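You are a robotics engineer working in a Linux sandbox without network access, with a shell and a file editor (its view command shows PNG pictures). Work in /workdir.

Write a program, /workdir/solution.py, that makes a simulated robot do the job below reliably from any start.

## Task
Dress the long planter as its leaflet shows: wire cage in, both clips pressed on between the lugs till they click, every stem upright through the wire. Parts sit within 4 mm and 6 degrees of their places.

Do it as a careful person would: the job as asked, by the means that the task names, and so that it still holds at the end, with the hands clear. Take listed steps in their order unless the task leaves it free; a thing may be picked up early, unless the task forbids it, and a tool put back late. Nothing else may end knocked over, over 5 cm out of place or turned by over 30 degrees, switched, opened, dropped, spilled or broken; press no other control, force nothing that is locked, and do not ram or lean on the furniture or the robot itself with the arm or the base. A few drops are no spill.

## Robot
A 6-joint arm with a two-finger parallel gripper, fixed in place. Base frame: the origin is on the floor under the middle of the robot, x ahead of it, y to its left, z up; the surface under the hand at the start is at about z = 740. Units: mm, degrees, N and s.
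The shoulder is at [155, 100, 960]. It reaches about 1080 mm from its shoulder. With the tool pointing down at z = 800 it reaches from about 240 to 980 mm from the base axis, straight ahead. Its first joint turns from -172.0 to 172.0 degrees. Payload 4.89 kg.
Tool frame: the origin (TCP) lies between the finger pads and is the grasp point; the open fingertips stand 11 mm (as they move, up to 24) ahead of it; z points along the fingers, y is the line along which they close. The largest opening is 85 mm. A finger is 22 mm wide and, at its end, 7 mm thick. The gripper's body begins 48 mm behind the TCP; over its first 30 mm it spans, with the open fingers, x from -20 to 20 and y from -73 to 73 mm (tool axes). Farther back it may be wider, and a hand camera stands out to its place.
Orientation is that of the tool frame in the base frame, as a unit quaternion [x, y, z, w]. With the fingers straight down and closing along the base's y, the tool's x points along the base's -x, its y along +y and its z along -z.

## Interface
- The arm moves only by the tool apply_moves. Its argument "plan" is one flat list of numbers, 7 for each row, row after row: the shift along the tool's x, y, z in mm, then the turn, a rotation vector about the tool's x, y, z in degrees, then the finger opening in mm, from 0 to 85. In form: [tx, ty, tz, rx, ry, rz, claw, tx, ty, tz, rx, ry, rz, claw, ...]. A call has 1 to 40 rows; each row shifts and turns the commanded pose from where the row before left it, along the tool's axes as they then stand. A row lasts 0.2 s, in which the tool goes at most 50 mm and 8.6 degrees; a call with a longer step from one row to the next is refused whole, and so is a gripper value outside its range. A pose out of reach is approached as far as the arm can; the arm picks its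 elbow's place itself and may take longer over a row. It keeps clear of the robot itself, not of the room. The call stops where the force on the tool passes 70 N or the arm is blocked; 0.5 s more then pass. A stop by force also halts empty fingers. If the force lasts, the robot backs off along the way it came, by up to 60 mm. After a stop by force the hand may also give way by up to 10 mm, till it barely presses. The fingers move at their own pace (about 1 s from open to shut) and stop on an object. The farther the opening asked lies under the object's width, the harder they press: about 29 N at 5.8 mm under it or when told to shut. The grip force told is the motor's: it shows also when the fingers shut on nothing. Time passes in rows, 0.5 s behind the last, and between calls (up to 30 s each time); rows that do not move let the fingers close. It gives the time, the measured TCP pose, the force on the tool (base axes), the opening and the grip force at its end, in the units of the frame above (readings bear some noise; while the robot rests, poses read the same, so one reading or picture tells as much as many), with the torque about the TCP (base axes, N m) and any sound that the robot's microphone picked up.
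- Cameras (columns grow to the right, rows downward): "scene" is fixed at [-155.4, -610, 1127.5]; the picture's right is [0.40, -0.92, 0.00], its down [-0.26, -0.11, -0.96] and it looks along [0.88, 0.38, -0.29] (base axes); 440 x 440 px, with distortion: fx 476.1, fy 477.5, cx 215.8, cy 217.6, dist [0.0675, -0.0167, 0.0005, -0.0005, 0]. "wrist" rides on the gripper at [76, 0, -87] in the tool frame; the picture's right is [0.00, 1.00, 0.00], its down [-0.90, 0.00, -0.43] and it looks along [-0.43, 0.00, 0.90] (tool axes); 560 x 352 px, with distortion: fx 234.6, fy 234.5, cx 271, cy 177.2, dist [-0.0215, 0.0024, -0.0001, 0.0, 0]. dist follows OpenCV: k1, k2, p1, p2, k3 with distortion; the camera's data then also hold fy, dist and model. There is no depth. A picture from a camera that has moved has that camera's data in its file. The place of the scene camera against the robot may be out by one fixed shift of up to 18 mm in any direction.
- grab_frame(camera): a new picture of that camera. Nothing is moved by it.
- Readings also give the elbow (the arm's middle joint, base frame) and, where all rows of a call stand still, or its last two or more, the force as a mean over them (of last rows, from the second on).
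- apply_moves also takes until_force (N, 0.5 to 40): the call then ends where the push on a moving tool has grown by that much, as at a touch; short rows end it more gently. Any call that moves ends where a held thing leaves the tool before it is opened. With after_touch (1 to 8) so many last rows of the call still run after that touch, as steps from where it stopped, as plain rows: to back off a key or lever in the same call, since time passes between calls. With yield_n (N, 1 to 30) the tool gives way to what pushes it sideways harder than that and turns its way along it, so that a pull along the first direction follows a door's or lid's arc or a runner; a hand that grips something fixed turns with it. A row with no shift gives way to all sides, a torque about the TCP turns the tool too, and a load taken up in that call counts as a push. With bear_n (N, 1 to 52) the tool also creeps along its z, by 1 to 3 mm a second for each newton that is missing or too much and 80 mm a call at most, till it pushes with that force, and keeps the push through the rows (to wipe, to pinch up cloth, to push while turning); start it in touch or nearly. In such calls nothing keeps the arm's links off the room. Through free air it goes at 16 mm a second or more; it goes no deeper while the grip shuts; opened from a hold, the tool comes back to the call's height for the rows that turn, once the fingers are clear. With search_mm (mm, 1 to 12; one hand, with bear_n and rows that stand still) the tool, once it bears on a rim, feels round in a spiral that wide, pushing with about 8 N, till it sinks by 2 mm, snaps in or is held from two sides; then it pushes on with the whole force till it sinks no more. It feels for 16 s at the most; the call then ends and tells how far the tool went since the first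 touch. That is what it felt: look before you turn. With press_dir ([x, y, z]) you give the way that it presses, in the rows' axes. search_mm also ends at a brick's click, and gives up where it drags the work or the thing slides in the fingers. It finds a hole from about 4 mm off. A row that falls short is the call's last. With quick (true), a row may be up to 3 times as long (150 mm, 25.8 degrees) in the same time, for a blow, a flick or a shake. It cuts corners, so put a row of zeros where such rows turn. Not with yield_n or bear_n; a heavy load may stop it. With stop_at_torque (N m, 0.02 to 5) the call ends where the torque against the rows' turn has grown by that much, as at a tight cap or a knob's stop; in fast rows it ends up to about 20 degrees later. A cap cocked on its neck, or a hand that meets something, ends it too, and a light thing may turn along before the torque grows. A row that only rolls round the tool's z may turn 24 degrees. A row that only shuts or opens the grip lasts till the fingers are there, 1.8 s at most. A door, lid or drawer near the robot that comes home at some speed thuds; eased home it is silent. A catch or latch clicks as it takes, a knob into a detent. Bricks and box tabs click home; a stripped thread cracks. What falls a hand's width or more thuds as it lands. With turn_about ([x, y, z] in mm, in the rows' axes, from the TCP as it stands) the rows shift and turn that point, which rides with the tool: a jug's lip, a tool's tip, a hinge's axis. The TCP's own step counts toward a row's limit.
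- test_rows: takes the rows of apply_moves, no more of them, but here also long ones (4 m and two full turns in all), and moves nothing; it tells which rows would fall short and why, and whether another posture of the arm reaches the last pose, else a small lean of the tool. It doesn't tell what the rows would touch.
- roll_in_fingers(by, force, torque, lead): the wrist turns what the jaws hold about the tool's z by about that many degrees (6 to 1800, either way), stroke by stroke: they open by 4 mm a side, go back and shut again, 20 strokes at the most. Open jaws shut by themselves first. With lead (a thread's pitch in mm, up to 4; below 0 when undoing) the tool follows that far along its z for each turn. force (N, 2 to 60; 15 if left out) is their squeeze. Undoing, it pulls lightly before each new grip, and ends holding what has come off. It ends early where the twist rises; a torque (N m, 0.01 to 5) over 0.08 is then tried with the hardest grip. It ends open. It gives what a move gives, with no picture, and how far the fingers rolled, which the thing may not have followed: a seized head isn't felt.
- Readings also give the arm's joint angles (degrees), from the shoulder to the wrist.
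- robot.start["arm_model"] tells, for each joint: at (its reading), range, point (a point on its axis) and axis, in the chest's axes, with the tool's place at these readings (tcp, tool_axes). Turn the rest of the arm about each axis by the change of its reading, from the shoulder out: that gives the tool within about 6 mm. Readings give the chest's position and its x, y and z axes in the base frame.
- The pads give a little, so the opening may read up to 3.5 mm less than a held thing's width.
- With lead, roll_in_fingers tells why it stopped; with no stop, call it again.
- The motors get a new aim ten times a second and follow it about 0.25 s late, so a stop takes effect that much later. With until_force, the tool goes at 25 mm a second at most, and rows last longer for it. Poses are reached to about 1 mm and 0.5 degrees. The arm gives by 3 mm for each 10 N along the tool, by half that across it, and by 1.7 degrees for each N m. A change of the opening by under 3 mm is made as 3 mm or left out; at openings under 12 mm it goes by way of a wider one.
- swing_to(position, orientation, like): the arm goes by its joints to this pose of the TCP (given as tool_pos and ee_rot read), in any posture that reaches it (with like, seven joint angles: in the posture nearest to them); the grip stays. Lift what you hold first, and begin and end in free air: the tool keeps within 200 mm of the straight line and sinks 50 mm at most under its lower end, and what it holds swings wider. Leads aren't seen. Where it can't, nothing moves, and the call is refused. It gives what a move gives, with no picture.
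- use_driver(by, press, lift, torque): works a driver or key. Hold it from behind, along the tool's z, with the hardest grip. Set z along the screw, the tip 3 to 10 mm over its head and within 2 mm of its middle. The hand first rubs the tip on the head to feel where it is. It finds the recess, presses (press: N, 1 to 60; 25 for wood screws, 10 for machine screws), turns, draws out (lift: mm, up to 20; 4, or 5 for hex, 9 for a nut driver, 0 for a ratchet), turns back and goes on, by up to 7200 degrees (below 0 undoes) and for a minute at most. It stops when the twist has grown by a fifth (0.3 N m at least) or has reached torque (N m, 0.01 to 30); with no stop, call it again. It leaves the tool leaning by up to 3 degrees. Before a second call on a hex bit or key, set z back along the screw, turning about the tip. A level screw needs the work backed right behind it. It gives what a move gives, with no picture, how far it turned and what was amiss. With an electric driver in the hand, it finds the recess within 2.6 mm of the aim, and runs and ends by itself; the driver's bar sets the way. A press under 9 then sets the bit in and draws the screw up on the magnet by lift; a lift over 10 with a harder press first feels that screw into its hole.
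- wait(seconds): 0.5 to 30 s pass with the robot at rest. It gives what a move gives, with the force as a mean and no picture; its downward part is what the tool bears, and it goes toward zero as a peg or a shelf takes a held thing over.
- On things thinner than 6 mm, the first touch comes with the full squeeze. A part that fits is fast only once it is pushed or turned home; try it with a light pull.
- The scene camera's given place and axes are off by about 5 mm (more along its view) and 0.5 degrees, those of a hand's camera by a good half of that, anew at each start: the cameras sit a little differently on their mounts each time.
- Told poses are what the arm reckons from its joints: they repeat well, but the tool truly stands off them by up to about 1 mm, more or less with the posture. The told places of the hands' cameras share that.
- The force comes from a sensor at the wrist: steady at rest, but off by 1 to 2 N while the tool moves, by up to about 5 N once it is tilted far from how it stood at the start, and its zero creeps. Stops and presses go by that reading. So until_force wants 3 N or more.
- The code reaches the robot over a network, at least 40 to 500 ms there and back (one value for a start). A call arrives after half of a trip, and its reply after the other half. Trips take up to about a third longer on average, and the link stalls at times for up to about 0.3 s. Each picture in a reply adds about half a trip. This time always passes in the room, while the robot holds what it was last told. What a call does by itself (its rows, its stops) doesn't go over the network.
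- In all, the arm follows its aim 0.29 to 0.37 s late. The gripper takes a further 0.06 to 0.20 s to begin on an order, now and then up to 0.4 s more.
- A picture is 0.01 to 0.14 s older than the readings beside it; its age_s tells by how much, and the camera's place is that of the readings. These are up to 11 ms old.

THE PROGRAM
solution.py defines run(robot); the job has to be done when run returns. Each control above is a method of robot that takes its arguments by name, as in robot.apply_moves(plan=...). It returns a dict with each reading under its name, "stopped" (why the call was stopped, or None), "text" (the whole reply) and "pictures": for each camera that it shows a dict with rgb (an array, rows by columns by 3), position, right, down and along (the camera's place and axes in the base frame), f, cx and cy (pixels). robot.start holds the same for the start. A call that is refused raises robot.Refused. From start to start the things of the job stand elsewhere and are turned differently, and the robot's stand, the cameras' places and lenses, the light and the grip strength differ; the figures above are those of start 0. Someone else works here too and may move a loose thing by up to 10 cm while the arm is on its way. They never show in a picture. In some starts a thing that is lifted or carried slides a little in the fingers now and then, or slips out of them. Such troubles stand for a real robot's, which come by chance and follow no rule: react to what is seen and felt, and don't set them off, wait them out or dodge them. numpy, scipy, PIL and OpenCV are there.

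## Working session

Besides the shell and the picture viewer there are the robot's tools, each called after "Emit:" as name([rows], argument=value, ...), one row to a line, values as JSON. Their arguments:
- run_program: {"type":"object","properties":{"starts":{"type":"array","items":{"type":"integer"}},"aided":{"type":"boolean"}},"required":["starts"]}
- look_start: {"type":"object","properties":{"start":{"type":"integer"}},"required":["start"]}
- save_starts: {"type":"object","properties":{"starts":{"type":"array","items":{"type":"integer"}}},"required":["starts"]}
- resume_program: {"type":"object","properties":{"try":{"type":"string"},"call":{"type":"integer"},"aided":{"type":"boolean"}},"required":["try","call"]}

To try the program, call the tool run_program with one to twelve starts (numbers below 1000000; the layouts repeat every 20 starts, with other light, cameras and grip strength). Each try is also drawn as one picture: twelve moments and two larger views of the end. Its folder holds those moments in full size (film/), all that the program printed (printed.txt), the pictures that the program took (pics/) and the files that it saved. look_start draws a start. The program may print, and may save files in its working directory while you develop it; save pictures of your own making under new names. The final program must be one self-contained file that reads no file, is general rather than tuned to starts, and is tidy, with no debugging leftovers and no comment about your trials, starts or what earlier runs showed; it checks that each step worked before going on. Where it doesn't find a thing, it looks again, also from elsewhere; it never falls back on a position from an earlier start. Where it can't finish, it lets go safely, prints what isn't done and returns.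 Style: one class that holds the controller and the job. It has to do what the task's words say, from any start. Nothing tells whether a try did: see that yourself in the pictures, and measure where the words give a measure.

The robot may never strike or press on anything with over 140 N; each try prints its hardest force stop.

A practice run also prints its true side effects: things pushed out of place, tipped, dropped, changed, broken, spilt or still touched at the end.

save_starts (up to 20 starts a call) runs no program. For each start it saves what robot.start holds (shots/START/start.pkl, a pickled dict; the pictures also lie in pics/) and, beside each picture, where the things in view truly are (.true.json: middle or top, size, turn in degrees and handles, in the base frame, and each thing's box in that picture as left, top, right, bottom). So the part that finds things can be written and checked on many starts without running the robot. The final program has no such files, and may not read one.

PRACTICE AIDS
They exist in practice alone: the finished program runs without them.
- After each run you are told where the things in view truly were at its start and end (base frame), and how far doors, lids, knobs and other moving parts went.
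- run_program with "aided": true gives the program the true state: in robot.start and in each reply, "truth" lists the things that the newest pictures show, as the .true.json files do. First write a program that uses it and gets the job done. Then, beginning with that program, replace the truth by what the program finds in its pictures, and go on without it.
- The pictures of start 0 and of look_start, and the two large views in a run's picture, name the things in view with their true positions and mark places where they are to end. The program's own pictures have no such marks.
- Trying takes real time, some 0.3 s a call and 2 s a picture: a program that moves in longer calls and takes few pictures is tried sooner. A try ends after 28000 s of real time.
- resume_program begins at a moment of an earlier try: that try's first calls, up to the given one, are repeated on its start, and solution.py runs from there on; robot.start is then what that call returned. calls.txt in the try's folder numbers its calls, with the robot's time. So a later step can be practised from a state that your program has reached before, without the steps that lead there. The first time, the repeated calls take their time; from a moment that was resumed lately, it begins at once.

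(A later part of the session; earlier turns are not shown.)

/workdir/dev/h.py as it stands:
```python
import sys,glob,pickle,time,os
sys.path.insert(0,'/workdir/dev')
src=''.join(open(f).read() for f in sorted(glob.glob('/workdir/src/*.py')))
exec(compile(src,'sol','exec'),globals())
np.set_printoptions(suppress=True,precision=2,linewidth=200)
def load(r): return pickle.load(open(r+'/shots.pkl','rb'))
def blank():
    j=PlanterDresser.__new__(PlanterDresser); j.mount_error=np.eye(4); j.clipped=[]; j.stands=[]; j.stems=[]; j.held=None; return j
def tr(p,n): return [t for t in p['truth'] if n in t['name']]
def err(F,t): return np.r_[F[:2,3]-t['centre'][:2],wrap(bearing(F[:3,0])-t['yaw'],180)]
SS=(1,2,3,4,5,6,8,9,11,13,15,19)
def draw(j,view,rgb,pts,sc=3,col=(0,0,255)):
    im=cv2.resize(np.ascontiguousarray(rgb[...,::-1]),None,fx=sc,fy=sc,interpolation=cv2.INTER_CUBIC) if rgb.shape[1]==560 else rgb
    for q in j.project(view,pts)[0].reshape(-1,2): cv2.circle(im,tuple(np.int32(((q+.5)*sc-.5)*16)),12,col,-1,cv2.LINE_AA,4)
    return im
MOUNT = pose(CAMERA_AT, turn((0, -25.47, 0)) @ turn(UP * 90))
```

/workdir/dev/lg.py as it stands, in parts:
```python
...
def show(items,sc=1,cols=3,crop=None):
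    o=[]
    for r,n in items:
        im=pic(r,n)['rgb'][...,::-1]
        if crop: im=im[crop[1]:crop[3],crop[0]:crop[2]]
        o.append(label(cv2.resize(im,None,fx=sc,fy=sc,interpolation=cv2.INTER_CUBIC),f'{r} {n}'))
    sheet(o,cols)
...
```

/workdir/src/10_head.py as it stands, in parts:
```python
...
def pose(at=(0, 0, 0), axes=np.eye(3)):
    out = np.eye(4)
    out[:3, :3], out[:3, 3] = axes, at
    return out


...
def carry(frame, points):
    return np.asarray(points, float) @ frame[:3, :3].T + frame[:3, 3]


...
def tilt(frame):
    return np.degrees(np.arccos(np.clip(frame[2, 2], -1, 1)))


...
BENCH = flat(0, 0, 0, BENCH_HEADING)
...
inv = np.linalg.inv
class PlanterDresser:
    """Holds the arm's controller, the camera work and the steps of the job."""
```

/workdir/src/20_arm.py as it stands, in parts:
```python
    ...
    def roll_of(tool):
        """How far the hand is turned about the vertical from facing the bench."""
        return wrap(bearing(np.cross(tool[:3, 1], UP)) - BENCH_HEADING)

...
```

Emit:
run_program(starts=[83,84,85,86,87,88,89,90,91,92])

```text
start 83: the program ran to its end; ended at 4152 s after 1246 calls; force stops 0; side effects: fp white2 on the floor; picture: runs/032_start83/film.png
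truly, at the start (base frame, mm): long planter middle [642.0, -338.0, 783.0], turned -123.0 degrees; wire cage middle [515.0, -207.0, 790.0], turned -136.0 degrees; tall pink dahlia middle [722.0, -47.0, 845.0], turned -130.0 degrees; tall orange ranunculus middle [771.0, -88.0, 833.0], turned -130.0 degrees; tall orange ranunculus middle [423.0, -489.0, 833.0], turned -131.0 degrees; tall green sprig middle [823.0, -132.0, 845.0], turned -130.0 degrees; tall green sprig middle [474.0, -534.0, 845.0], turned -131.0 degrees; short white ranunculus middle [799.0, -189.0, 819.0], turned -130.0 degrees; short white ranunculus middle [528.0, -500.0, 819.0], turned -131.0 degrees; short white ranunculus middle [755.0, -152.0, 819.0], turned -130.0 degrees; short white ranunculus middle [484.0, -462.0, 819.0], turned -131.0 degrees; short red rose middle [710.0, -114.0, 813.0], turned -130.0 degrees; short red rose middle [440.0, -424.0, 813.0], turned -131.0 degrees; short red rose middle [666.0, -77.0, 813.0], turned -130.0 degrees; short red rose middle [396.0, -386.0, 813.0], turned -131.0 degrees; rim clip middle [634.0, -25.0, 756.0], turned -48.0 degrees
truly, at the end (base frame, mm): long planter middle [642.0, -338.0, 783.0], turned -123.0 degrees; wire cage middle [643.0, -337.0, 796.0], turned -123.0 degrees; tall pink dahlia middle [639.0, -333.0, 845.0], turned -4.0 degrees; tall orange ranunculus middle [614.0, -372.0, 833.0], turned -1.0 degrees; tall orange ranunculus middle [662.0, -295.0, 833.0], turned -178.0 degrees; tall green sprig middle [592.0, -409.0, 845.0], turned -87.0 degrees; tall green sprig middle [689.0, -265.0, 845.0], turned -88.0 degrees; short white ranunculus middle [668.0, -379.0, 819.0], turned -7.0 degrees; short white ranunculus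 middle [594.0, -332.0, 819.0], turned 9.0 degrees; short white ranunculus middle [692.0, -341.0, 819.0], turned -93.0 degrees; short red rose middle [712.0, -113.0, 813.0], turned -130.0 degrees; short red rose middle [440.0, -424.0, 813.0], turned -131.0 degrees; short red rose middle [667.0, -76.0, 813.0], turned -130.0 degrees; short red rose middle [396.0, -386.0, 813.0], turned -131.0 degrees; rim clip middle [586.0, -426.0, 831.0], turned -123.0 degrees; rim clip middle [699.0, -249.0, 831.0], turned 58.0 degrees
the dahlia stem at 0, 0: the arm was stopped: stopped in row 27: the held thing left the tool; the commanded pose is now the measured one
the dahlia stem at 0, 0: the arm fell short of a pose
the white stem at 22.5, -39: the arm was stopped: stopped in row 23: the held thing left the tool; the commanded pose is now the measured one
the white stem at 22.5, -39: the fingers missed the stem
the white stem at 22.5, -39: the fingers missed the stem
the white stem at 22.5, -39: the fingers missed the stem
the white stem at 22.5, -39: the fingers missed the stem
the white stem at -22.5, -39: the fingers missed the stem
the white stem at -22.5, -39: the fingers missed the stem
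the white stem at -22.5, -39: the fingers missed the stem
the white stem at -22.5, -39: the fingers missed the stem
Not done: the dahlia stem at 0, 0; the orange stem at 45, 0; the orange stem at -45, 0; the sprig stem at 90, 0; the sprig stem at -90, 0; the white stem at 22.5, 39; the white stem at 22.5, -39; the white stem at -22.5, 39; the white stem at -22.5, -39; the red stem at 67.5, 39; the red stem at -67.5, 39; the red stem at 67.5, -39; the red stem at -67.5, -39.

start 84: the program ran to its end; ended at 1529 s after 500 calls; force stops 0; side effects: none; picture: runs/032_start84/film.png
truly, at the start (base frame, mm): long planter middle [641.0, -329.0, 783.0], turned -150.0 degrees; wire cage middle [518.0, -206.0, 790.0], turned -135.0 degrees; tall pink dahlia middle [754.0, -71.0, 845.0], turned -141.0 degrees; tall orange ranunculus middle [794.0, -122.0, 833.0], turned -141.0 degrees; tall orange ranunculus middle [418.0, -496.0, 833.0], turned -138.0 degrees; tall green sprig middle [836.0, -175.0, 845.0], turned -141.0 degrees; tall green sprig middle [464.0, -546.0, 845.0], turned -138.0 degrees; short white ranunculus middle [802.0, -226.0, 819.0], turned -141.0 degrees; short white ranunculus middle [522.0, -520.0, 819.0], turned -138.0 degrees; short white ranunculus middle [766.0, -181.0, 819.0], turned -141.0 degrees; short white ranunculus middle [483.0, -476.0, 819.0], turned -138.0 degrees; short red rose middle [729.0, -135.0, 813.0], turned -141.0 degrees; short red rose middle [444.0, -433.0, 813.0], turned -138.0 degrees; short red rose middle [693.0, -90.0, 813.0], turned -141.0 degrees; short red rose middle [405.0, -390.0, 813.0], turned -138.0 degrees; rim clip middle [651.0, -35.0, 756.0], turned -36.0 degrees
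truly, at the end (base frame, mm): long planter middle [641.0, -329.0, 783.0], turned -150.0 degrees; wire cage middle [642.0, -329.0, 796.0], turned -150.0 degrees; tall pink dahlia middle [646.0, -322.0, 845.0], turned -137.0 degrees; tall orange ranunculus middle [687.0, -306.0, 833.0], turned 113.0 degrees; tall orange ranunculus middle [601.0, -347.0, 833.0], turned -58.0 degrees; tall green sprig middle [718.0, -281.0, 846.0], turned 153.0 degrees; tall green sprig middle [564.0, -381.0, 845.0], turned -79.0 degrees; short white ranunculus middle [601.0, -302.0, 819.0], turned -101.0 degrees; short white ranunculus middle [684.0, -355.0, 819.0], turned 67.0 degrees; short white ranunculus middle [639.0, -378.0, 819.0], turned 74.0 degrees; short white ranunculus middle [645.0, -280.0, 819.0], turned -48.0 degrees; short red rose middle [722.0, -333.0, 813.0], turned -147.0 degrees; short red rose middle [561.0, -325.0, 813.0], turned -142.0 degrees; short red rose middle [605.0, -400.0, 813.0], turned -56.0 degrees; short red rose middle [679.0, -257.0, 813.0], turned 131.0 degrees; rim clip middle [550.0, -381.0, 831.0], turned -150.0 degrees
Not done: the dahlia stem at 0, 0.

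start 85: the program ran to its end; ended at 1640 s after 477 calls; force stops 0; side effects: none; picture: runs/032_start85/film.png
truly, at the start (base frame, mm): long planter middle [614.0, -308.0, 783.0], turned -137.0 degrees; wire cage middle [518.0, -206.0, 790.0], turned -135.0 degrees; tall pink dahlia middle [724.0, -77.0, 845.0], turned -134.0 degrees; tall orange ranunculus middle [770.0, -121.0, 833.0], turned -134.0 degrees; tall orange ranunculus middle [435.0, -487.0, 833.0], turned -143.0 degrees; tall green sprig middle [819.0, -169.0, 845.0], turned -134.0 degrees; tall green sprig middle [476.0, -541.0, 845.0], turned -143.0 degrees; short white ranunculus middle [792.0, -224.0, 819.0], turned -134.0 degrees; short white ranunculus middle [536.0, -519.0, 819.0], turned -143.0 degrees; short white ranunculus middle [750.0, -184.0, 819.0], turned -134.0 degrees; short white ranunculus middle [501.0, -473.0, 819.0], turned -143.0 degrees; short red rose middle [708.0, -143.0, 813.0], turned -134.0 degrees; short red rose middle [466.0, -426.0, 813.0], turned -143.0 degrees; short red rose middle [666.0, -103.0, 813.0], turned -134.0 degrees; short red rose middle [431.0, -380.0, 813.0], turned -143.0 degrees; rim clip middle [646.0, -18.0, 756.0], turned -38.0 degrees
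truly, at the end (base frame, mm): long planter middle [614.0, -308.0, 783.0], turned -137.0 degrees; wire cage middle [615.0, -307.0, 796.0], turned -137.0 degrees; tall pink dahlia middle [610.0, -301.0, 845.0], turned -131.0 degrees; tall orange ranunculus middle [644.0, -272.0, 833.0], turned 100.0 degrees; tall orange ranunculus middle [578.0, -333.0, 833.0], turned -9.0 degrees; tall green sprig middle [679.0, -241.0, 845.0], turned -129.0 degrees; tall green sprig middle [547.0, -363.0, 845.0], turned -114.0 degrees; short white ranunculus middle [661.0, -324.0, 819.0], turned -109.0 degrees; short white ranunculus middle [628.0, -354.0, 819.0], turned 83.0 degrees; short white ranunculus middle [602.0, -259.0, 819.0], turned -88.0 degrees; short white ranunculus middle [569.0, -290.0, 819.0], turned 9.0 degrees; short red rose middle [693.0, -293.0, 813.0], turned -146.0 degrees; short red rose middle [535.0, -320.0, 813.0], turned -145.0 degrees; short red rose middle [595.0, -385.0, 813.0], turned -8.0 degrees; short red rose middle [634.0, -229.0, 813.0], turned -160.0 degrees; rim clip middle [536.0, -379.0, 831.0], turned -137.0 degrees
The planter is dressed.

start 86: the program ran to its end; ended at 1604 s after 521 calls; force stops 0; side effects: none; picture: runs/032_start86/film.png
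truly, at the start (base frame, mm): long planter middle [651.0, -316.0, 783.0], turned -128.0 degrees; wire cage middle [511.0, -190.0, 790.0], turned -133.0 degrees; tall pink dahlia middle [739.0, -49.0, 845.0], turned -135.0 degrees; tall orange ranunculus middle [785.0, -94.0, 833.0], turned -135.0 degrees; tall orange ranunculus middle [452.0, -493.0, 833.0], turned -145.0 degrees; tall green sprig middle [833.0, -142.0, 845.0], turned -135.0 degrees; tall green sprig middle [490.0, -549.0, 845.0], turned -146.0 degrees; short white ranunculus middle [805.0, -197.0, 819.0], turned -135.0 degrees; short white ranunculus middle [551.0, -530.0, 819.0], turned -145.0 degrees; short white ranunculus middle [764.0, -156.0, 819.0], turned -135.0 degrees; short white ranunculus middle [518.0, -482.0, 819.0], turned -145.0 degrees; short red rose middle [722.0, -115.0, 813.0], turned -135.0 degrees; short red rose middle [485.0, -434.0, 813.0], turned -145.0 degrees; short red rose middle [681.0, -75.0, 813.0], turned -135.0 degrees; short red rose middle [452.0, -386.0, 813.0], turned -145.0 degrees; rim clip middle [655.0, -29.0, 756.0], turned -42.0 degrees
truly, at the end (base frame, mm): long planter middle [651.0, -316.0, 783.0], turned -128.0 degrees; wire cage middle [650.0, -316.0, 796.0], turned -129.0 degrees; tall pink dahlia middle [645.0, -312.0, 845.0], turned -130.0 degrees; tall orange ranunculus middle [618.0, -348.0, 833.0], turned -11.0 degrees; tall orange ranunculus middle [673.0, -280.0, 833.0], turned 105.0 degrees; tall green sprig middle [591.0, -382.0, 845.0], turned -90.0 degrees; tall green sprig middle [708.0, -242.0, 845.0], turned -159.0 degrees; short white ranunculus middle [670.0, -355.0, 819.0], turned -20.0 degrees; short white ranunculus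 middle [698.0, -326.0, 819.0], turned -161.0 degrees; short white ranunculus middle [610.0, -307.0, 819.0], turned 0.0 degrees; short white ranunculus middle [630.0, -273.0, 819.0], turned -49.0 degrees; short red rose middle [642.0, -396.0, 813.0], turned 63.0 degrees; short red rose middle [658.0, -241.0, 813.0], turned -145.0 degrees; short red rose middle [726.0, -290.0, 813.0], turned 116.0 degrees; short red rose middle [574.0, -341.0, 813.0], turned -110.0 degrees; rim clip middle [586.0, -399.0, 831.0], turned -128.0 degrees
The planter is dressed.

start 87: the program ran to its end; ended at 1751 s after 532 calls; force stops 0; side effects: none; picture: runs/032_start87/film.png
truly, at the start (base frame, mm): long planter middle [650.0, -312.0, 783.0], turned -135.0 degrees; wire cage middle [522.0, -207.0, 790.0], turned -134.0 degrees; tall pink dahlia middle [744.0, -56.0, 845.0], turned -139.0 degrees; tall orange ranunculus middle [786.0, -104.0, 833.0], turned -139.0 degrees; tall orange ranunculus middle [476.0, -496.0, 833.0], turned -141.0 degrees; tall green sprig middle [830.0, -156.0, 845.0], turned -139.0 degrees; tall green sprig middle [518.0, -549.0, 845.0], turned -141.0 degrees; short white ranunculus middle [797.0, -209.0, 819.0], turned -139.0 degrees; short white ranunculus middle [577.0, -526.0, 819.0], turned -141.0 degrees; short white ranunculus middle [760.0, -165.0, 819.0], turned -139.0 degrees; short white ranunculus middle [541.0, -480.0, 819.0], turned -141.0 degrees; short red rose middle [722.0, -121.0, 813.0], turned -139.0 degrees; short red rose middle [505.0, -435.0, 813.0], turned -141.0 degrees; short red rose middle [684.0, -77.0, 813.0], turned -139.0 degrees; short red rose middle [468.0, -390.0, 813.0],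 turned -141.0 degrees; rim clip middle [640.0, 0.0, 756.0], turned -52.0 degrees
truly, at the end (base frame, mm): long planter middle [650.0, -312.0, 783.0], turned -135.0 degrees; wire cage middle [651.0, -313.0, 796.0], turned -135.0 degrees; tall pink dahlia middle [647.0, -307.0, 845.0], turned -137.0 degrees; tall orange ranunculus middle [680.0, -276.0, 833.0], turned 134.0 degrees; tall orange ranunculus middle [615.0, -341.0, 833.0], turned -2.0 degrees; tall green sprig middle [711.0, -247.0, 846.0], turned 164.0 degrees; tall green sprig middle [585.0, -371.0, 845.0], turned -69.0 degrees; short white ranunculus middle [643.0, -273.0, 818.0], turned -120.0 degrees; short white ranunculus middle [666.0, -359.0, 819.0], turned 72.0 degrees; short white ranunculus middle [699.0, -327.0, 819.0], turned 73.0 degrees; short white ranunculus middle [605.0, -297.0, 819.0], turned 30.0 degrees; short red rose middle [634.0, -391.0, 813.0], turned -39.0 degrees; short red rose middle [573.0, -329.0, 813.0], turned -118.0 degrees; short red rose middle [730.0, -296.0, 813.0], turned 122.0 degrees; short red rose middle [669.0, -235.0, 813.0], turned -166.0 degrees; rim clip middle [575.0, -386.0, 831.0], turned -136.0 degrees
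The planter is dressed.

start 88: the program ran to its end; ended at 1465 s after 473 calls; force stops 0; side effects: none; picture: runs/032_start88/film.png
truly, at the start (base frame, mm): long planter middle [628.0, -322.0, 783.0], turned -125.0 degrees; wire cage middle [527.0, -202.0, 790.0], turned -133.0 degrees; tall pink dahlia middle [738.0, -46.0, 845.0], turned -142.0 degrees; tall orange ranunculus middle [778.0, -96.0, 833.0], turned -142.0 degrees; tall orange ranunculus middle [419.0, -496.0, 833.0], turned -138.0 degrees; tall green sprig middle [820.0, -150.0, 845.0], turned -142.0 degrees; tall green sprig middle [465.0, -547.0, 845.0], turned -138.0 degrees; short white ranunculus middle [785.0, -201.0, 819.0], turned -142.0 degrees; short white ranunculus middle [523.0, -520.0, 819.0], turned -138.0 degrees; short white ranunculus middle [749.0, -155.0, 819.0], turned -142.0 degrees; short white ranunculus middle [483.0, -477.0, 819.0], turned -138.0 degrees; short red rose middle [713.0, -110.0, 813.0], turned -142.0 degrees; short red rose middle [444.0, -434.0, 813.0], turned -138.0 degrees; short red rose middle [677.0, -64.0, 813.0], turned -142.0 degrees; short red rose middle [405.0, -391.0, 813.0], turned -138.0 degrees; rim clip middle [650.0, -23.0, 756.0], turned -42.0 degrees
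truly, at the end (base frame, mm): long planter middle [628.0, -322.0, 783.0], turned -125.0 degrees; wire cage middle [628.0, -322.0, 796.0], turned -125.0 degrees; tall pink dahlia middle [623.0, -318.0, 845.0], turned -130.0 degrees; tall orange ranunculus middle [598.0, -356.0, 833.0], turned 3.0 degrees; tall orange ranunculus middle [649.0, -281.0, 833.0], turned -179.0 degrees; tall green sprig middle [573.0, -392.0, 845.0], turned -87.0 degrees; tall green sprig middle [677.0, -244.0, 845.0], turned -81.0 degrees; short white ranunculus middle [651.0, -365.0, 819.0], turned -19.0 degrees; short white ranunculus middle [676.0, -329.0, 819.0], turned -139.0 degrees; short white ranunculus middle [579.0, -315.0, 819.0], turned -8.0 degrees; short white ranunculus middle [605.0, -278.0, 819.0], turned -28.0 degrees; short red rose middle [625.0, -402.0, 813.0], turned 60.0 degrees; short red rose middle [631.0, -241.0, 813.0], turned -146.0 degrees; short red rose middle [698.0, -293.0, 813.0], turned 126.0 degrees; short red rose middle [553.0, -352.0, 813.0], turned -127.0 degrees; rim clip middle [567.0, -408.0, 831.0], turned -125.0 degrees
The planter is dressed.

start 89: the program ran to its end; ended at 3606 s after 1170 calls; force stops 0; side effects: fp white1 on the floor; picture: runs/032_start89/film.png
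truly, at the start (base frame, mm): long planter middle [660.0, -334.0, 783.0], turned -146.0 degrees; wire cage middle [505.0, -198.0, 790.0], turned -136.0 degrees; tall pink dahlia middle [724.0, -43.0, 845.0], turned -131.0 degrees; tall orange ranunculus middle [772.0, -85.0, 833.0], turned -131.0 degrees; tall orange ranunculus middle [418.0, -491.0, 833.0], turned -136.0 degrees; tall green sprig middle [824.0, -129.0, 845.0], turned -131.0 degrees; tall green sprig middle [465.0, -540.0, 845.0], turned -136.0 degrees; short white ranunculus middle [800.0, -186.0, 819.0], turned -131.0 degrees; short white ranunculus middle [522.0, -511.0, 819.0], turned -136.0 degrees; short white ranunculus middle [756.0, -149.0, 819.0], turned -131.0 degrees; short white ranunculus middle [482.0, -470.0, 819.0], turned -136.0 degrees; short red rose middle [712.0, -111.0, 813.0], turned -131.0 degrees; short red rose middle [441.0, -428.0, 813.0], turned -136.0 degrees; short red rose middle [668.0, -73.0, 813.0], turned -131.0 degrees; short red rose middle [401.0, -386.0, 813.0], turned -136.0 degrees; rim clip middle [634.0, -22.0, 756.0], turned -44.0 degrees
truly, at the end (base frame, mm): long planter middle [660.0, -334.0, 783.0], turned -146.0 degrees; wire cage middle [660.0, -334.0, 796.0], turned -146.0 degrees; tall pink dahlia middle [656.0, -329.0, 845.0], turned -131.0 degrees; tall orange ranunculus middle [694.0, -304.0, 833.0], turned 127.0 degrees; tall orange ranunculus middle [619.0, -356.0, 833.0], turned -46.0 degrees; tall green sprig middle [730.0, -279.0, 845.0], turned 146.0 degrees; tall green sprig middle [584.0, -381.0, 846.0], turned -81.0 degrees; short white ranunculus middle [654.0, -286.0, 819.0], turned -86.0 degrees; short white ranunculus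 middle [666.0, -383.0, 819.0], turned 74.0 degrees; short white ranunculus middle [703.0, -358.0, 819.0], turned 109.0 degrees; short red rose middle [629.0, -408.0, 813.0], turned -45.0 degrees; short red rose middle [441.0, -428.0, 813.0], turned -136.0 degrees; short red rose middle [739.0, -332.0, 813.0], turned 123.0 degrees; short red rose middle [401.0, -386.0, 813.0], turned -156.0 degrees; rim clip middle [573.0, -393.0, 831.0], turned -146.0 degrees; rim clip middle [747.0, -275.0, 831.0], turned 34.0 degrees
the white stem at -22.5, 39: the arm was stopped: stopped in row 31: the held thing left the tool; the commanded pose is now the measured one
the white stem at -22.5, 39: the fingers missed the stem
the white stem at -22.5, 39: the fingers missed the stem
the white stem at -22.5, 39: something is in the way of the stem
the white stem at -22.5, 39: the fingers missed the stem
the white stem at 22.5, -39: the fingers missed the stem
the white stem at 22.5, -39: the fingers missed the stem
the white stem at 22.5, -39: the fingers missed the stem
the white stem at 22.5, -39: the fingers missed the stem
the white stem at 22.5, -39: the fingers missed the stem
the white stem at 22.5, -39: the fingers missed the stem
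Not done: the dahlia stem at 0, 0; the orange stem at -45, 0; the orange stem at 45, 0; the sprig stem at -90, 0; the sprig stem at 90, 0; the white stem at -22.5, 39; the white stem at -22.5, -39; the white stem at 22.5, 39; the white stem at 22.5, -39; the red stem at -67.5, 39; the red stem at 67.5, 39; the red stem at -67.5, -39; the red stem at 67.5, -39.

start 90: the program ran to its end; ended at 1408 s after 471 calls; force stops 0; side effects: none; picture: runs/032_start90/film.png
truly, at the start (base frame, mm): long planter middle [652.0, -313.0, 783.0], turned -137.0 degrees; wire cage middle [515.0, -197.0, 790.0], turned -136.0 degrees; tall pink dahlia middle [728.0, -37.0, 845.0], turned -132.0 degrees; tall orange ranunculus middle [776.0, -80.0, 833.0], turned -132.0 degrees; tall orange ranunculus middle [443.0, -468.0, 833.0], turned -134.0 degrees; tall green sprig middle [826.0, -126.0, 845.0], turned -132.0 degrees; tall green sprig middle [492.0, -515.0, 845.0], turned -134.0 degrees; short white ranunculus middle [800.0, -183.0, 819.0], turned -132.0 degrees; short white ranunculus middle [547.0, -485.0, 819.0], turned -134.0 degrees; short white ranunculus middle [757.0, -144.0, 819.0], turned -132.0 degrees; short white ranunculus middle [506.0, -444.0, 819.0], turned -134.0 degrees; short red rose middle [714.0, -104.0, 813.0], turned -132.0 degrees; short red rose middle [464.0, -404.0, 813.0], turned -134.0 degrees; short red rose middle [671.0, -65.0, 813.0], turned -132.0 degrees; short red rose middle [422.0, -363.0, 813.0], turned -134.0 degrees; rim clip middle [639.0, -15.0, 756.0], turned -40.0 degrees
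truly, at the end (base frame, mm): long planter middle [652.0, -313.0, 783.0], turned -137.0 degrees; wire cage middle [652.0, -312.0, 796.0], turned -137.0 degrees; tall pink dahlia middle [647.0, -307.0, 845.0], turned -133.0 degrees; tall orange ranunculus middle [681.0, -277.0, 833.0], turned 117.0 degrees; tall orange ranunculus middle [615.0, -339.0, 833.0], turned -12.0 degrees; tall green sprig middle [712.0, -248.0, 845.0], turned 159.0 degrees; tall green sprig middle [583.0, -370.0, 846.0], turned -117.0 degrees; short white ranunculus middle [638.0, -266.0, 819.0], turned -80.0 degrees; short white ranunculus middle [699.0, -327.0, 819.0], turned 99.0 degrees; short white ranunculus middle [666.0, -357.0, 819.0], turned 78.0 degrees; short white ranunculus middle [608.0, -295.0, 819.0], turned 47.0 degrees; short red rose middle [633.0, -389.0, 813.0], turned -33.0 degrees; short red rose middle [573.0, -327.0, 813.0], turned -116.0 degrees; short red rose middle [731.0, -298.0, 813.0], turned 129.0 degrees; short red rose middle [671.0, -234.0, 813.0], turned -154.0 degrees; rim clip middle [575.0, -385.0, 831.0], turned -137.0 degrees
The planter is dressed.

start 91: the program ran to its end; ended at 1911 s after 544 calls; force stops 0; side effects: none; picture: runs/032_start91/film.png
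truly, at the start (base frame, mm): long planter middle [620.0, -330.0, 783.0], turned -135.0 degrees; wire cage middle [516.0, -191.0, 790.0], turned -135.0 degrees; tall pink dahlia middle [749.0, -122.0, 845.0], turned -132.0 degrees; tall orange ranunculus middle [796.0, -165.0, 833.0], turned -132.0 degrees; tall orange ranunculus middle [424.0, -477.0, 833.0], turned -130.0 degrees; tall green sprig middle [847.0, -211.0, 845.0], turned -132.0 degrees; tall green sprig middle [476.0, -521.0, 845.0], turned -130.0 degrees; short white ranunculus middle [821.0, -267.0, 819.0], turned -132.0 degrees; short white ranunculus middle [530.0, -486.0, 819.0], turned -130.0 degrees; short white ranunculus middle [778.0, -229.0, 819.0], turned -132.0 degrees; short white ranunculus middle [485.0, -449.0, 819.0], turned -130.0 degrees; short red rose middle [735.0, -189.0, 813.0], turned -132.0 degrees; short red rose middle [441.0, -411.0, 813.0], turned -130.0 degrees; short red rose middle [692.0, -151.0, 813.0], turned -132.0 degrees; short red rose middle [396.0, -374.0, 813.0], turned -130.0 degrees; rim clip middle [647.0, -33.0, 756.0], turned -70.0 degrees
truly, at the end (base frame, mm): long planter middle [620.0, -330.0, 783.0], turned -135.0 degrees; wire cage middle [621.0, -329.0, 796.0], turned -135.0 degrees; tall pink dahlia middle [617.0, -324.0, 845.0], turned -131.0 degrees; tall orange ranunculus middle [586.0, -357.0, 833.0], turned 6.0 degrees; tall orange ranunculus middle [649.0, -293.0, 833.0], turned 156.0 degrees; tall green sprig middle [554.0, -387.0, 845.0], turned -42.0 degrees; tall green sprig middle [681.0, -262.0, 846.0], turned -151.0 degrees; short white ranunculus middle [668.0, -343.0, 819.0], turned 159.0 degrees; short white ranunculus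 middle [636.0, -375.0, 819.0], turned 109.0 degrees; short white ranunculus middle [574.0, -314.0, 819.0], turned -29.0 degrees; short white ranunculus middle [606.0, -282.0, 819.0], turned -7.0 degrees; short red rose middle [699.0, -311.0, 813.0], turned 128.0 degrees; short red rose middle [637.0, -250.0, 813.0], turned -139.0 degrees; short red rose middle [605.0, -406.0, 813.0], turned -39.0 degrees; short red rose middle [542.0, -346.0, 813.0], turned -106.0 degrees; rim clip middle [546.0, -404.0, 831.0], turned -136.0 degrees
the red stem at 67.5, -39: the arm fell short of a pose
the red stem at 67.5, -39: the arm fell short of a pose
The planter is dressed.

start 92: the program ran to its end; ended at 1615 s after 521 calls; force stops 0; side effects: none; picture: runs/032_start92/film.png
truly, at the start (base frame, mm): long planter middle [633.0, -330.0, 783.0], turned -143.0 degrees; wire cage middle [505.0, -204.0, 790.0], turned -137.0 degrees; tall pink dahlia middle [728.0, -49.0, 845.0], turned -133.0 degrees; tall orange ranunculus middle [775.0, -93.0, 833.0], turned -133.0 degrees; tall orange ranunculus middle [422.0, -500.0, 833.0], turned -135.0 degrees; tall green sprig middle [825.0, -140.0, 845.0], turned -133.0 degrees; tall green sprig middle [470.0, -549.0, 845.0], turned -135.0 degrees; short white ranunculus middle [798.0, -196.0, 819.0], turned -133.0 degrees; short white ranunculus middle [527.0, -519.0, 819.0], turned -135.0 degrees; short white ranunculus middle [756.0, -156.0, 819.0], turned -133.0 degrees; short white ranunculus middle [486.0, -478.0, 819.0], turned -135.0 degrees; short red rose middle [713.0, -116.0, 813.0], turned -133.0 degrees; short red rose middle [445.0, -436.0, 813.0], turned -135.0 degrees; short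 red rose middle [671.0, -76.0, 813.0], turned -133.0 degrees; short red rose middle [404.0, -395.0, 813.0], turned -135.0 degrees; rim clip middle [625.0, -23.0, 756.0], turned -41.0 degrees
truly, at the end (base frame, mm): long planter middle [633.0, -330.0, 783.0], turned -143.0 degrees; wire cage middle [633.0, -329.0, 796.0], turned -143.0 degrees; tall pink dahlia middle [629.0, -325.0, 845.0], turned -132.0 degrees; tall orange ranunculus middle [665.0, -298.0, 833.0], turned 119.0 degrees; tall orange ranunculus middle [595.0, -352.0, 833.0], turned -53.0 degrees; tall green sprig middle [703.0, -271.0, 846.0], turned -135.0 degrees; tall green sprig middle [559.0, -378.0, 845.0], turned -80.0 degrees; short white ranunculus middle [639.0, -377.0, 819.0], turned 79.0 degrees; short white ranunculus middle [677.0, -350.0, 819.0], turned 83.0 degrees; short white ranunculus middle [589.0, -307.0, 819.0], turned -3.0 degrees; short white ranunculus middle [625.0, -280.0, 819.0], turned -37.0 degrees; short red rose middle [604.0, -404.0, 813.0], turned -44.0 degrees; short red rose middle [554.0, -334.0, 813.0], turned -144.0 degrees; short red rose middle [712.0, -323.0, 813.0], turned 125.0 degrees; short red rose middle [661.0, -254.0, 813.0], turned -148.0 degrees; rim clip middle [549.0, -393.0, 831.0], turned -144.0 degrees
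The planter is dressed.
```

```bash
cd /workdir && ls runs/032_start83 && ls runs/032_start83/pics | wc -l && head -5 runs/032_start83/calls.txt | cut -c1-300; grep -n -i "held\|thud" runs/032_start83/calls.txt runs/032_start89/calls.txt | cut -c1-300 | head -20; cat runs/032_start83/printed.txt | head -5
```

```text
calls.txt
film
film.png
pics
printed.txt
solution.py
1048
1 2.5 s apply_moves
2 2.8 s grab_frame
3 6.6 s apply_moves
4 6.9 s grab_frame
5 9.0 s apply_moves
the dahlia stem at 0, 0: the arm was stopped: stopped in row 27: the held thing left the tool; the commanded pose is now the measured one
the dahlia stem at 0, 0: the arm fell short of a pose
the white stem at 22.5, -39: the arm was stopped: stopped in row 23: the held thing left the tool; the commanded pose is now the measured one
the white stem at 22.5, -39: the fingers missed the stem
the white stem at 22.5, -39: the fingers missed the stem
```

View /workdir/runs/032_start83/film.png

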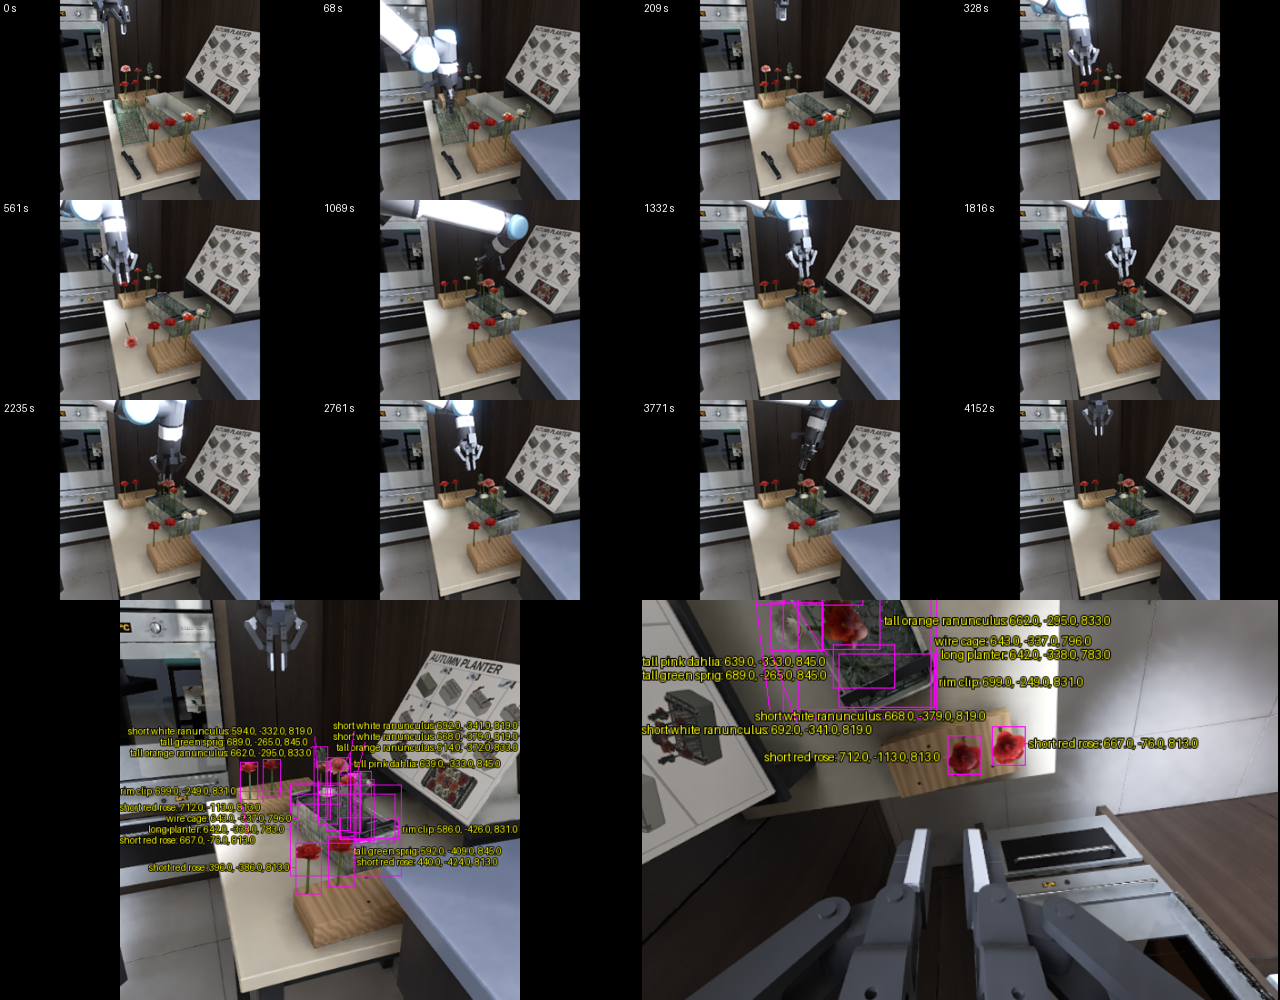

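```bash
cd /workdir && ls runs/032_start83/pics | sed -n '1,8p'; python3 -c "
import json;d=json.load(open('runs/032_start83/pics/010_wrist.json'));print(d)" | cut -c1-600; cat > dev/fp.py <<'EOF'
exec(open('/workdir/dev/lg.py').read().split("if __name__")[0])
@functools.cache
def CALLS(r): return [(int(l.split()[0]),float(l.split()[1]),l.split()[3]) for l in open(f'/workdir/runs/{r}/calls.txt')]
@functools.cache
def PICS(r):
    fs=sorted(glob.glob(f'/workdir/runs/{r}/pics/*_wrist.png'),key=lambda f:int(f.split('/')[-1].split('_')[0])); ns=[n for n,t,c in CALLS(r) if c=='grab_frame']
    return dict(zip(ns,fs[len(fs)-len(ns):]))
def ptool(r,n):
    d=json.load(open(PICS(r)[n][:-3]+'json')); return pose(d['position'],np.array([d['right'],d['down'],d['along']]).T)@inv(MOUNT)
def lst(r,a,b):
    last=0
    for n,t,c in CALLS(r):
        if c=='grab_frame':
            if a<=n<=b:
                T=ptool(r,n); print('%d(+%d) %ds %s r%d s%d'%(n,n-last-1,t,carry(inv(BENCH),T[:3,3]).round().astype(int),PlanterDresser.roll_of(T),180-tilt(T)),end=' | ')
            last=n
    print()
if __name__=='__main__' and sys.argv[0].endswith('fp.py'):
    a=sys.argv
    if a[1]=='l': lst(a[2],int(a[3]),int(a[4]))
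    if a[1]=='s': show([(x.split(':')[0],int(n)) for x in a[2].split() for n in x.split(':')[1].split(',')],float(a[3]),int(a[4]),eval(a[5]) if len(a)>5 else None)
EOF
python3 dev/fp.py l 032_start83 330 470; echo;  python3 dev/fp.py l 032_start89 210 330
```

```text
000_scene.json
000_scene.png
000_wrist.json
000_wrist.png
002_wrist.json
002_wrist.png
005_wrist.json
005_wrist.png
{'position': [543.4, -176.7, 1069.5], 'right': [0.7049, -0.7093, 0.0059], 'down': [-0.6626, -0.6554, 0.3627], 'along': [-0.2534, -0.2596, -0.9319], 'f': 234.6, 'cx': 271.0, 'cy': 177.2, 'fy': 234.5, 'dist': [-0.0215, 0.0024, -0.0001, 0.0, 0], 'model': 'radial', 'age_s': 0.02}
333(+5) 1119s [630 202 991] r0 s32 | 335(+1) 1124s [741  91 990] r89 s32 | 337(+1) 1127s [663 123 990] r45 s32 | 339(+1) 1138s [578 362 990] r44 s32 | 341(+1) 1143s [578 491 989] r-45 s32 | 352(+10) 1174s [ 592  295 1071] r-79 s11 | 354(+1) 1178s [ 629  207 1080] r-24 s9 | 356(+1) 1181s [ 535  186 1071] r24 s11 | 358(+1) 1185s [ 596  167 1077] r79 s5 | 360(+1) 1196s [626 285 990] r-80 s16 | 362(+1) 1201s [698 253 991] r0 s18 | 364(+1) 1204s [582 252 991] r0 s21 | 366(+1) 1208s [626 220 990] r79 s15 | 368(+1) 1226s [680 112 990] r-79 s16 | 370(+1) 1230s [748  94 990] r0 s18 | 372(+1) 1233s [653  94 990] r0 s21 | 374(+1) 1237s [681  77 990] r79 s16 | 376(+1) 1253s [645 180 989] r-79 s16 | 378(+1) 1258s [712 160 991] r0 s18 | 380(+1) 1261s [615 160 991] r0 s21 | 382(+1) 1265s [645 140 990] r79 s15 | 384(+1) 1284s [ 593  495 1071] r-80 s10 | 386(+1) 1288s [ 629  408 1080] r-25 s9 | 388(+1) 1292s [ 535  386 1071] r25 s11 | 390(+1) 1295s [ 596  367 1076] r80 s6 | 392(+1) 1308s [ 592   95 1072] r-79 s11 | 394(+1) 1312s [ 629    8 1081] r-24 s8 | 396(+1) 1316s [ 535  -14 1072] r24 s11 | 398(+1) 1319s [ 596  -33 1077] r79 s6 | 400(+1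) 1332s [648 185 991] r-80 s15 | 402(+1) 1336s [721 153 990] r0 s18 | 404(+1) 1339s [605 152 991] r0 s21 | 406(+1) 1344s [648 120 990] r80 s16 | 408(+1) 1363s [651 143 990] r-79 s16 | 410(+1) 1367s [719 122 991] r0 s19 | 412(+1) 1370s [621 123 990] r0 s21 | 414(+1) 1375s [651 103 990] r80 s16 | 416(+1) 1391s [705 130 990] r-79 s15 | 418(+1) 1395s [779  90 990] r0 s19 | 420(+1) 1398s [654  90 990] r0 s21 | 422(+1) 1402s [705  51 990] r79 s15 | 429(+6) 1437s [718 131 990] r-80 s16 | 431(+1) 1442s [792  93 991] r0 s19 | 433(+1) 1445s [669  93 991] r0 s21 | 435(+1) 1449s [718  56 990] r79 s16 | 437(+1) 1466s [ 592   95 1071] r-80 s11 | 439(+1) 1470s [ 629    8 1081] r-25 s9 | 441(+1) 1473s [ 534  -14 1071] r25 s11 | 443(+1) 1477s [ 596  -33 1076] r79 s6 | 445(+1) 1489s [647 188 990] r-80 s16 | 447(+1) 1493s [719 156 991] r0 s18 | 449(+1) 1496s [604 156 991] r0 s20 | 451(+1) 1500s [647 124 990] r79 s16 | 453(+1) 1520s [647 151 990] r-80 s15 | 455(+1) 1524s [714 135 990] r0 s18 | 457(+1) 1527s [621 134 991] r0 s21 | 459(+1) 1532s [647 118 990] r79 s15 | 461(+1) 1549s [705 110 990] r-79 s15 | 463(+1) 1553s [773  87 991] r0 s18 | 465(+1) 1556s [670  87 991] r0 s21 | 467(+1) 1560s [704  63 990] r80 s16 | 469(+1) 1578s [ 592  295 1071] r-80 s10 | 

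210(+1) 625s [666 -56 989] r45 s31 | 221(+10) 657s [ 591  296 1071] r-80 s11 | 223(+1) 660s [ 628  209 1080] r-24 s9 | 225(+1) 663s [ 534  187 1070] r24 s10 | 227(+1) 666s [ 596  168 1077] r80 s6 | 229(+1) 679s [665 143 990] r-79 s16 | 231(+1) 682s [738 108 991] r0 s19 | 233(+1) 685s [619 108 991] r0 s21 | 235(+1) 689s [665  73 990] r79 s15 | 237(+1) 707s [678 170 990] r-79 s16 | 239(+1) 711s [756 117 990] r0 s19 | 241(+1) 713s [611 117 990] r0 s20 | 243(+1) 717s [677  63 990] r80 s15 | 245(+1) 735s [706 163 990] r-79 s16 | 247(+1) 739s [783 112 990] r0 s19 | 249(+1) 741s [642 112 990] r0 s21 | 251(+1) 745s [706  61 990] r80 s15 | 253(+1) 762s [ 591  496 1071] r-80 s11 | 255(+1) 765s [ 628  408 1080] r-24 s9 | 257(+1) 768s [ 534  386 1071] r25 s10 | 259(+1) 771s [ 596  368 1077] r80 s5 | 261(+1) 783s [ 591   96 1071] r-80 s11 | 263(+1) 786s [ 628    9 1081] r-24 s8 | 265(+1) 789s [ 534  -13 1072] r25 s10 | 267(+1) 792s [ 595  -32 1077] r80 s6 | 269(+1) 804s [685 161 990] r-79 s16 | 271(+1) 808s [760 121 990] r0 s19 | 273(+1) 810s [632 121 990] r0 s20 | 275(+1) 814s [685  79 990] r80 s15 | 277(+1) 832s [633 217 990] r-80 s15 | 279(+1) 835s [711 165 991] r0 s18 | 281(+1) 838s [569 166 990] r0 s21 | 283(+1) 842s [633 114 990] r80 s15 | 290(+6) 882s [664 146 990] r-79 s16 | 292(+1) 885s [736 109 989] r0 s19 | 294(+1) 888s [615 109 990] r0 s21 | 296(+1) 891s [662  72 990] r80 s15 | 298(+1) 910s [ 592  296 1070] r-79 s11 | 300(+1) 913s [ 629  209 1080] r-24 s8 | 302(+1) 916s [ 534  187 1071] r24 s11 | 304(+1) 919s [ 595  169 1076] r80 s5 | 306(+1) 930s [669 147 990] r-79 s16 | 308(+1) 934s [743 108 991] r0 s19 | 310(+1) 936s [618 108 990] r0 s21 | 312(+1) 940s [669  70 990] r79 s15 | 314(+1) 957s [691 120 990] r-79 s16 | 316(+1) 961s [758 104 990] r0 s19 | 318(+1) 963s [664 103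 991] r0 s20 | 320(+1) 967s [691  87 990] r79 s15 | 322(+1) 986s [647 126 991] r-80 s16 | 324(+1) 990s [713 111 990] r0 s19 | 326(+1) 993s [623 111 990] r0 s20 | 328(+1) 996s [646  98 990] r80 s16 | 330(+1) 1013s [ 592   97 1071] r-79 s10 | 
```

```bash
cd /workdir && sed -n '341,351p' runs/032_start83/calls.txt | tr '\n' ';'; echo; sed -n '208,220p' runs/032_start89/calls.txt | tr '\n' ';'; python3 dev/fp.py l 032_start89 195 211;  python3 dev/fp.py s "032_start83:341,352,384 032_start89:210,221,261" 0.9 3
```

```text
341 1143.7 s grab_frame;342 1149.1 s apply_moves;343 1153.6 s apply_moves;344 1157.0 s apply_moves;345 1158.5 s apply_moves;346 1161.1 s apply_moves;347 1166.8 s apply_moves;348 1168.5 s apply_moves;349 1169.8 s apply_moves;350 1171.2 s apply_moves;351 1173.9 s apply_moves;
208 621.1 s grab_frame;209 625.3 s apply_moves;210 625.4 s grab_frame;211 634.0 s apply_moves;212 638.3 s apply_moves;213 641.4 s apply_moves;214 642.7 s apply_moves;215 644.8 s apply_moves;216 651.7 s apply_moves;217 653.0 s apply_moves;218 654.2 s apply_moves;219 655.3 s apply_moves;220 657.6 s apply_moves;196(+9) 581s [480 233 880] r-75 s34 | 198(+1) 586s [670 141 982] r4 s35 | 204(+5) 605s [604 218 990] r-44 s32 | 206(+1) 609s [754 218 990] r-134 s32 | 208(+1) 621s [666  73 990] r-44 s32 | 210(+1) 625s [666 -56 989] r45 s31 | 
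```

View /workdir/v/a.png

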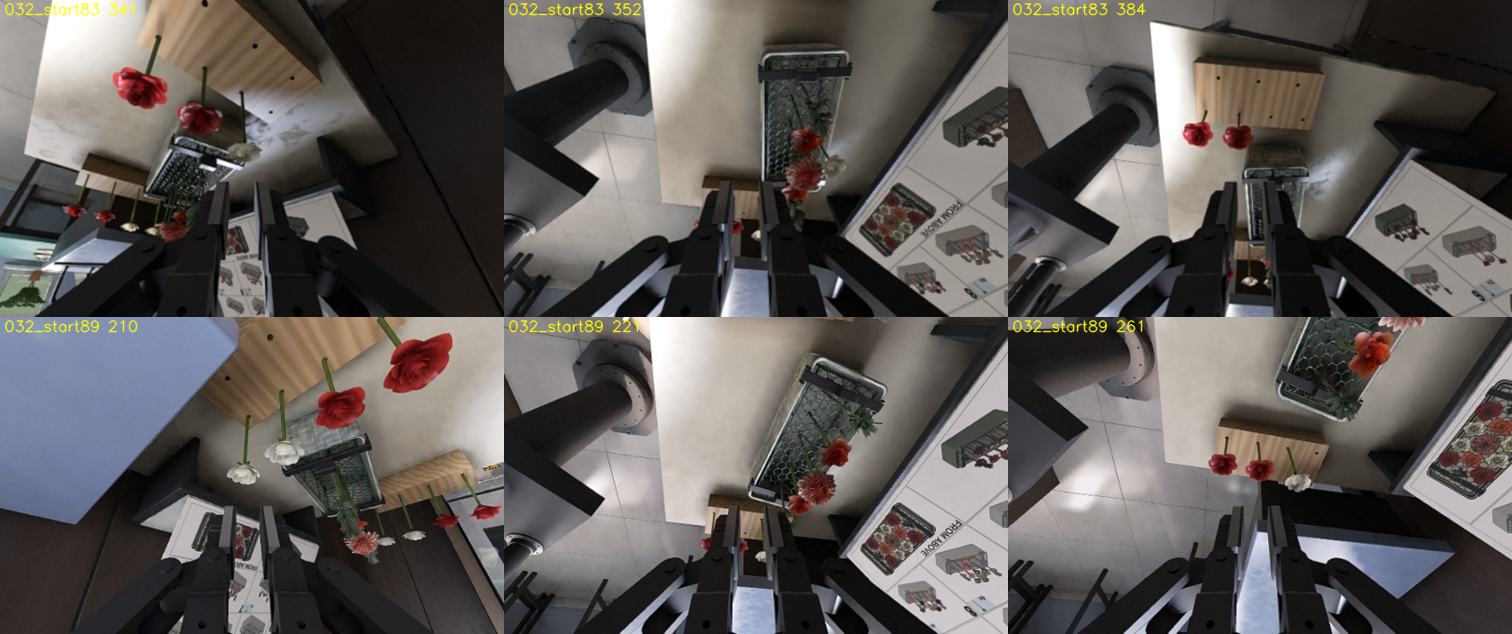

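```bash
cd /workdir && cat src/10_head.py > solution.py && cat >> solution.py <<'EOF'
def run(robot):
    np.set_printoptions(suppress=True, precision=1, linewidth=200)
    s = robot.start
    T = pose(s["tool_pos"], Rotation.from_quat(s["ee_rot"]).as_matrix())
    B = inv(BENCH) @ T
    print(s['time_s'], B[:3, 3], 'z', B[:3, 2] * 100, 'y', B[:3, 1] * 100, s['text'][-400:])
    for cam in ('scene', 'wrist', 'scene'):
        d = robot.grab_frame(camera=cam)
        for t in d['truth']:
            if 'white' in t['name']: print(cam, carry(inv(BENCH), t['centre']), t['yaw'], t.get('tilt'))
EOF
```

```text
(no output)
```

Emit:
resume_program(try="032_start89", call=216, aided=true)

```text
start 89: the program ran to its end; ended at 652 s after 3 calls; force stops 0; side effects: fp white1 on the floor; picture: runs/033_start89/film.png
truly, at the start (base frame, mm): long planter middle [660.0, -334.0, 783.0], turned -146.0 degrees; wire cage middle [505.0, -198.0, 790.0], turned -136.0 degrees; tall pink dahlia middle [724.0, -43.0, 845.0], turned -131.0 degrees; tall orange ranunculus middle [772.0, -85.0, 833.0], turned -131.0 degrees; tall orange ranunculus middle [418.0, -491.0, 833.0], turned -136.0 degrees; tall green sprig middle [824.0, -129.0, 845.0], turned -131.0 degrees; tall green sprig middle [465.0, -540.0, 845.0], turned -136.0 degrees; short white ranunculus middle [800.0, -186.0, 819.0], turned -131.0 degrees; short white ranunculus middle [522.0, -511.0, 819.0], turned -136.0 degrees; short white ranunculus middle [756.0, -149.0, 819.0], turned -131.0 degrees; short white ranunculus middle [482.0, -470.0, 819.0], turned -136.0 degrees; short red rose middle [712.0, -111.0, 813.0], turned -131.0 degrees; short red rose middle [441.0, -428.0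, 813.0], turned -136.0 degrees; short red rose middle [668.0, -73.0, 813.0], turned -131.0 degrees; short red rose middle [401.0, -386.0, 813.0], turned -136.0 degrees; rim clip middle [634.0, -22.0, 756.0], turned -44.0 degrees
truly, at the end (base frame, mm): long planter middle [660.0, -334.0, 783.0], turned -146.0 degrees; wire cage middle [660.0, -334.0, 796.0], turned -146.0 degrees; tall pink dahlia middle [656.0, -329.0, 845.0], turned -131.0 degrees; tall orange ranunculus middle [694.0, -304.0, 833.0], turned 127.0 degrees; tall orange ranunculus middle [619.0, -356.0, 833.0], turned -47.0 degrees; tall green sprig middle [730.0, -280.0, 845.0], turned 145.0 degrees; tall green sprig middle [583.0, -380.0, 846.0], turned -80.0 degrees; short white ranunculus middle [800.0, -186.0, 819.0], turned -131.0 degrees; short white ranunculus middle [756.0, -149.0, 819.0], turned -131.0 degrees; short white ranunculus middle [482.0, -470.0, 819.0], turned -136.0 degrees; short red rose middle [441.0, -428.0, 813.0], turned -136.0 degrees; short red rose middle [668.0, -73.0, 813.0], turned -131.0 degrees; short red rose middle [401.0, -386.0, 813.0], turned -136.0 degrees; rim clip middle [573.0, -393.0, 831.0], turned -146.0 degrees; rim clip middle [747.0, -275.0, 831.0], turned 34.0 degrees; stem stand middle [753.0, -104.0, 763.0], turned -131.0 degrees
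651.7 [480.1 234.5 895.5] z [ 18.  -68.1 -71. ] y [96.7 25.5  0. ] rque: [0.16, -0.09, 0.0]
finger_gap: 0.0
finger_force: 20.0
joint angles: [-17.4, 18.7, 0.0, 115.6, 121.9, 133.4, 107.8]
elbow: [191.9, -34.0, 1363.1]
joints allow a turn about the tool's z of: [60.0, -280.0]
chest position: [-0.1, -0.2, 960.1]
chest axes: [[1.0, 0.0, 0.0], [0.0, 1.0, 0.0], [0.0, 0.0, 1.0]]
stopped in row 31: the held thing left the tool; the commanded pose is now the measured one
scene [697.2 434.2 819. ] -131.0 3
scene [333.8 135.8 326. ] 55.0 169
scene [639.9 429.2 819. ] -131.0 3
scene [673.2   8.5 819. ] -136.0 3
wrist [697.2 434.2 819. ] -131.0 3
wrist [639.9 429.2 819. ] -131.0 3
wrist [673.2   8.5 819. ] -136.0 3
scene [697.2 434.2 819. ] -131.0 3
scene [639.9 429.2 819. ] -131.0 3
scene [673.2   8.5 819. ] -136.0 3
```

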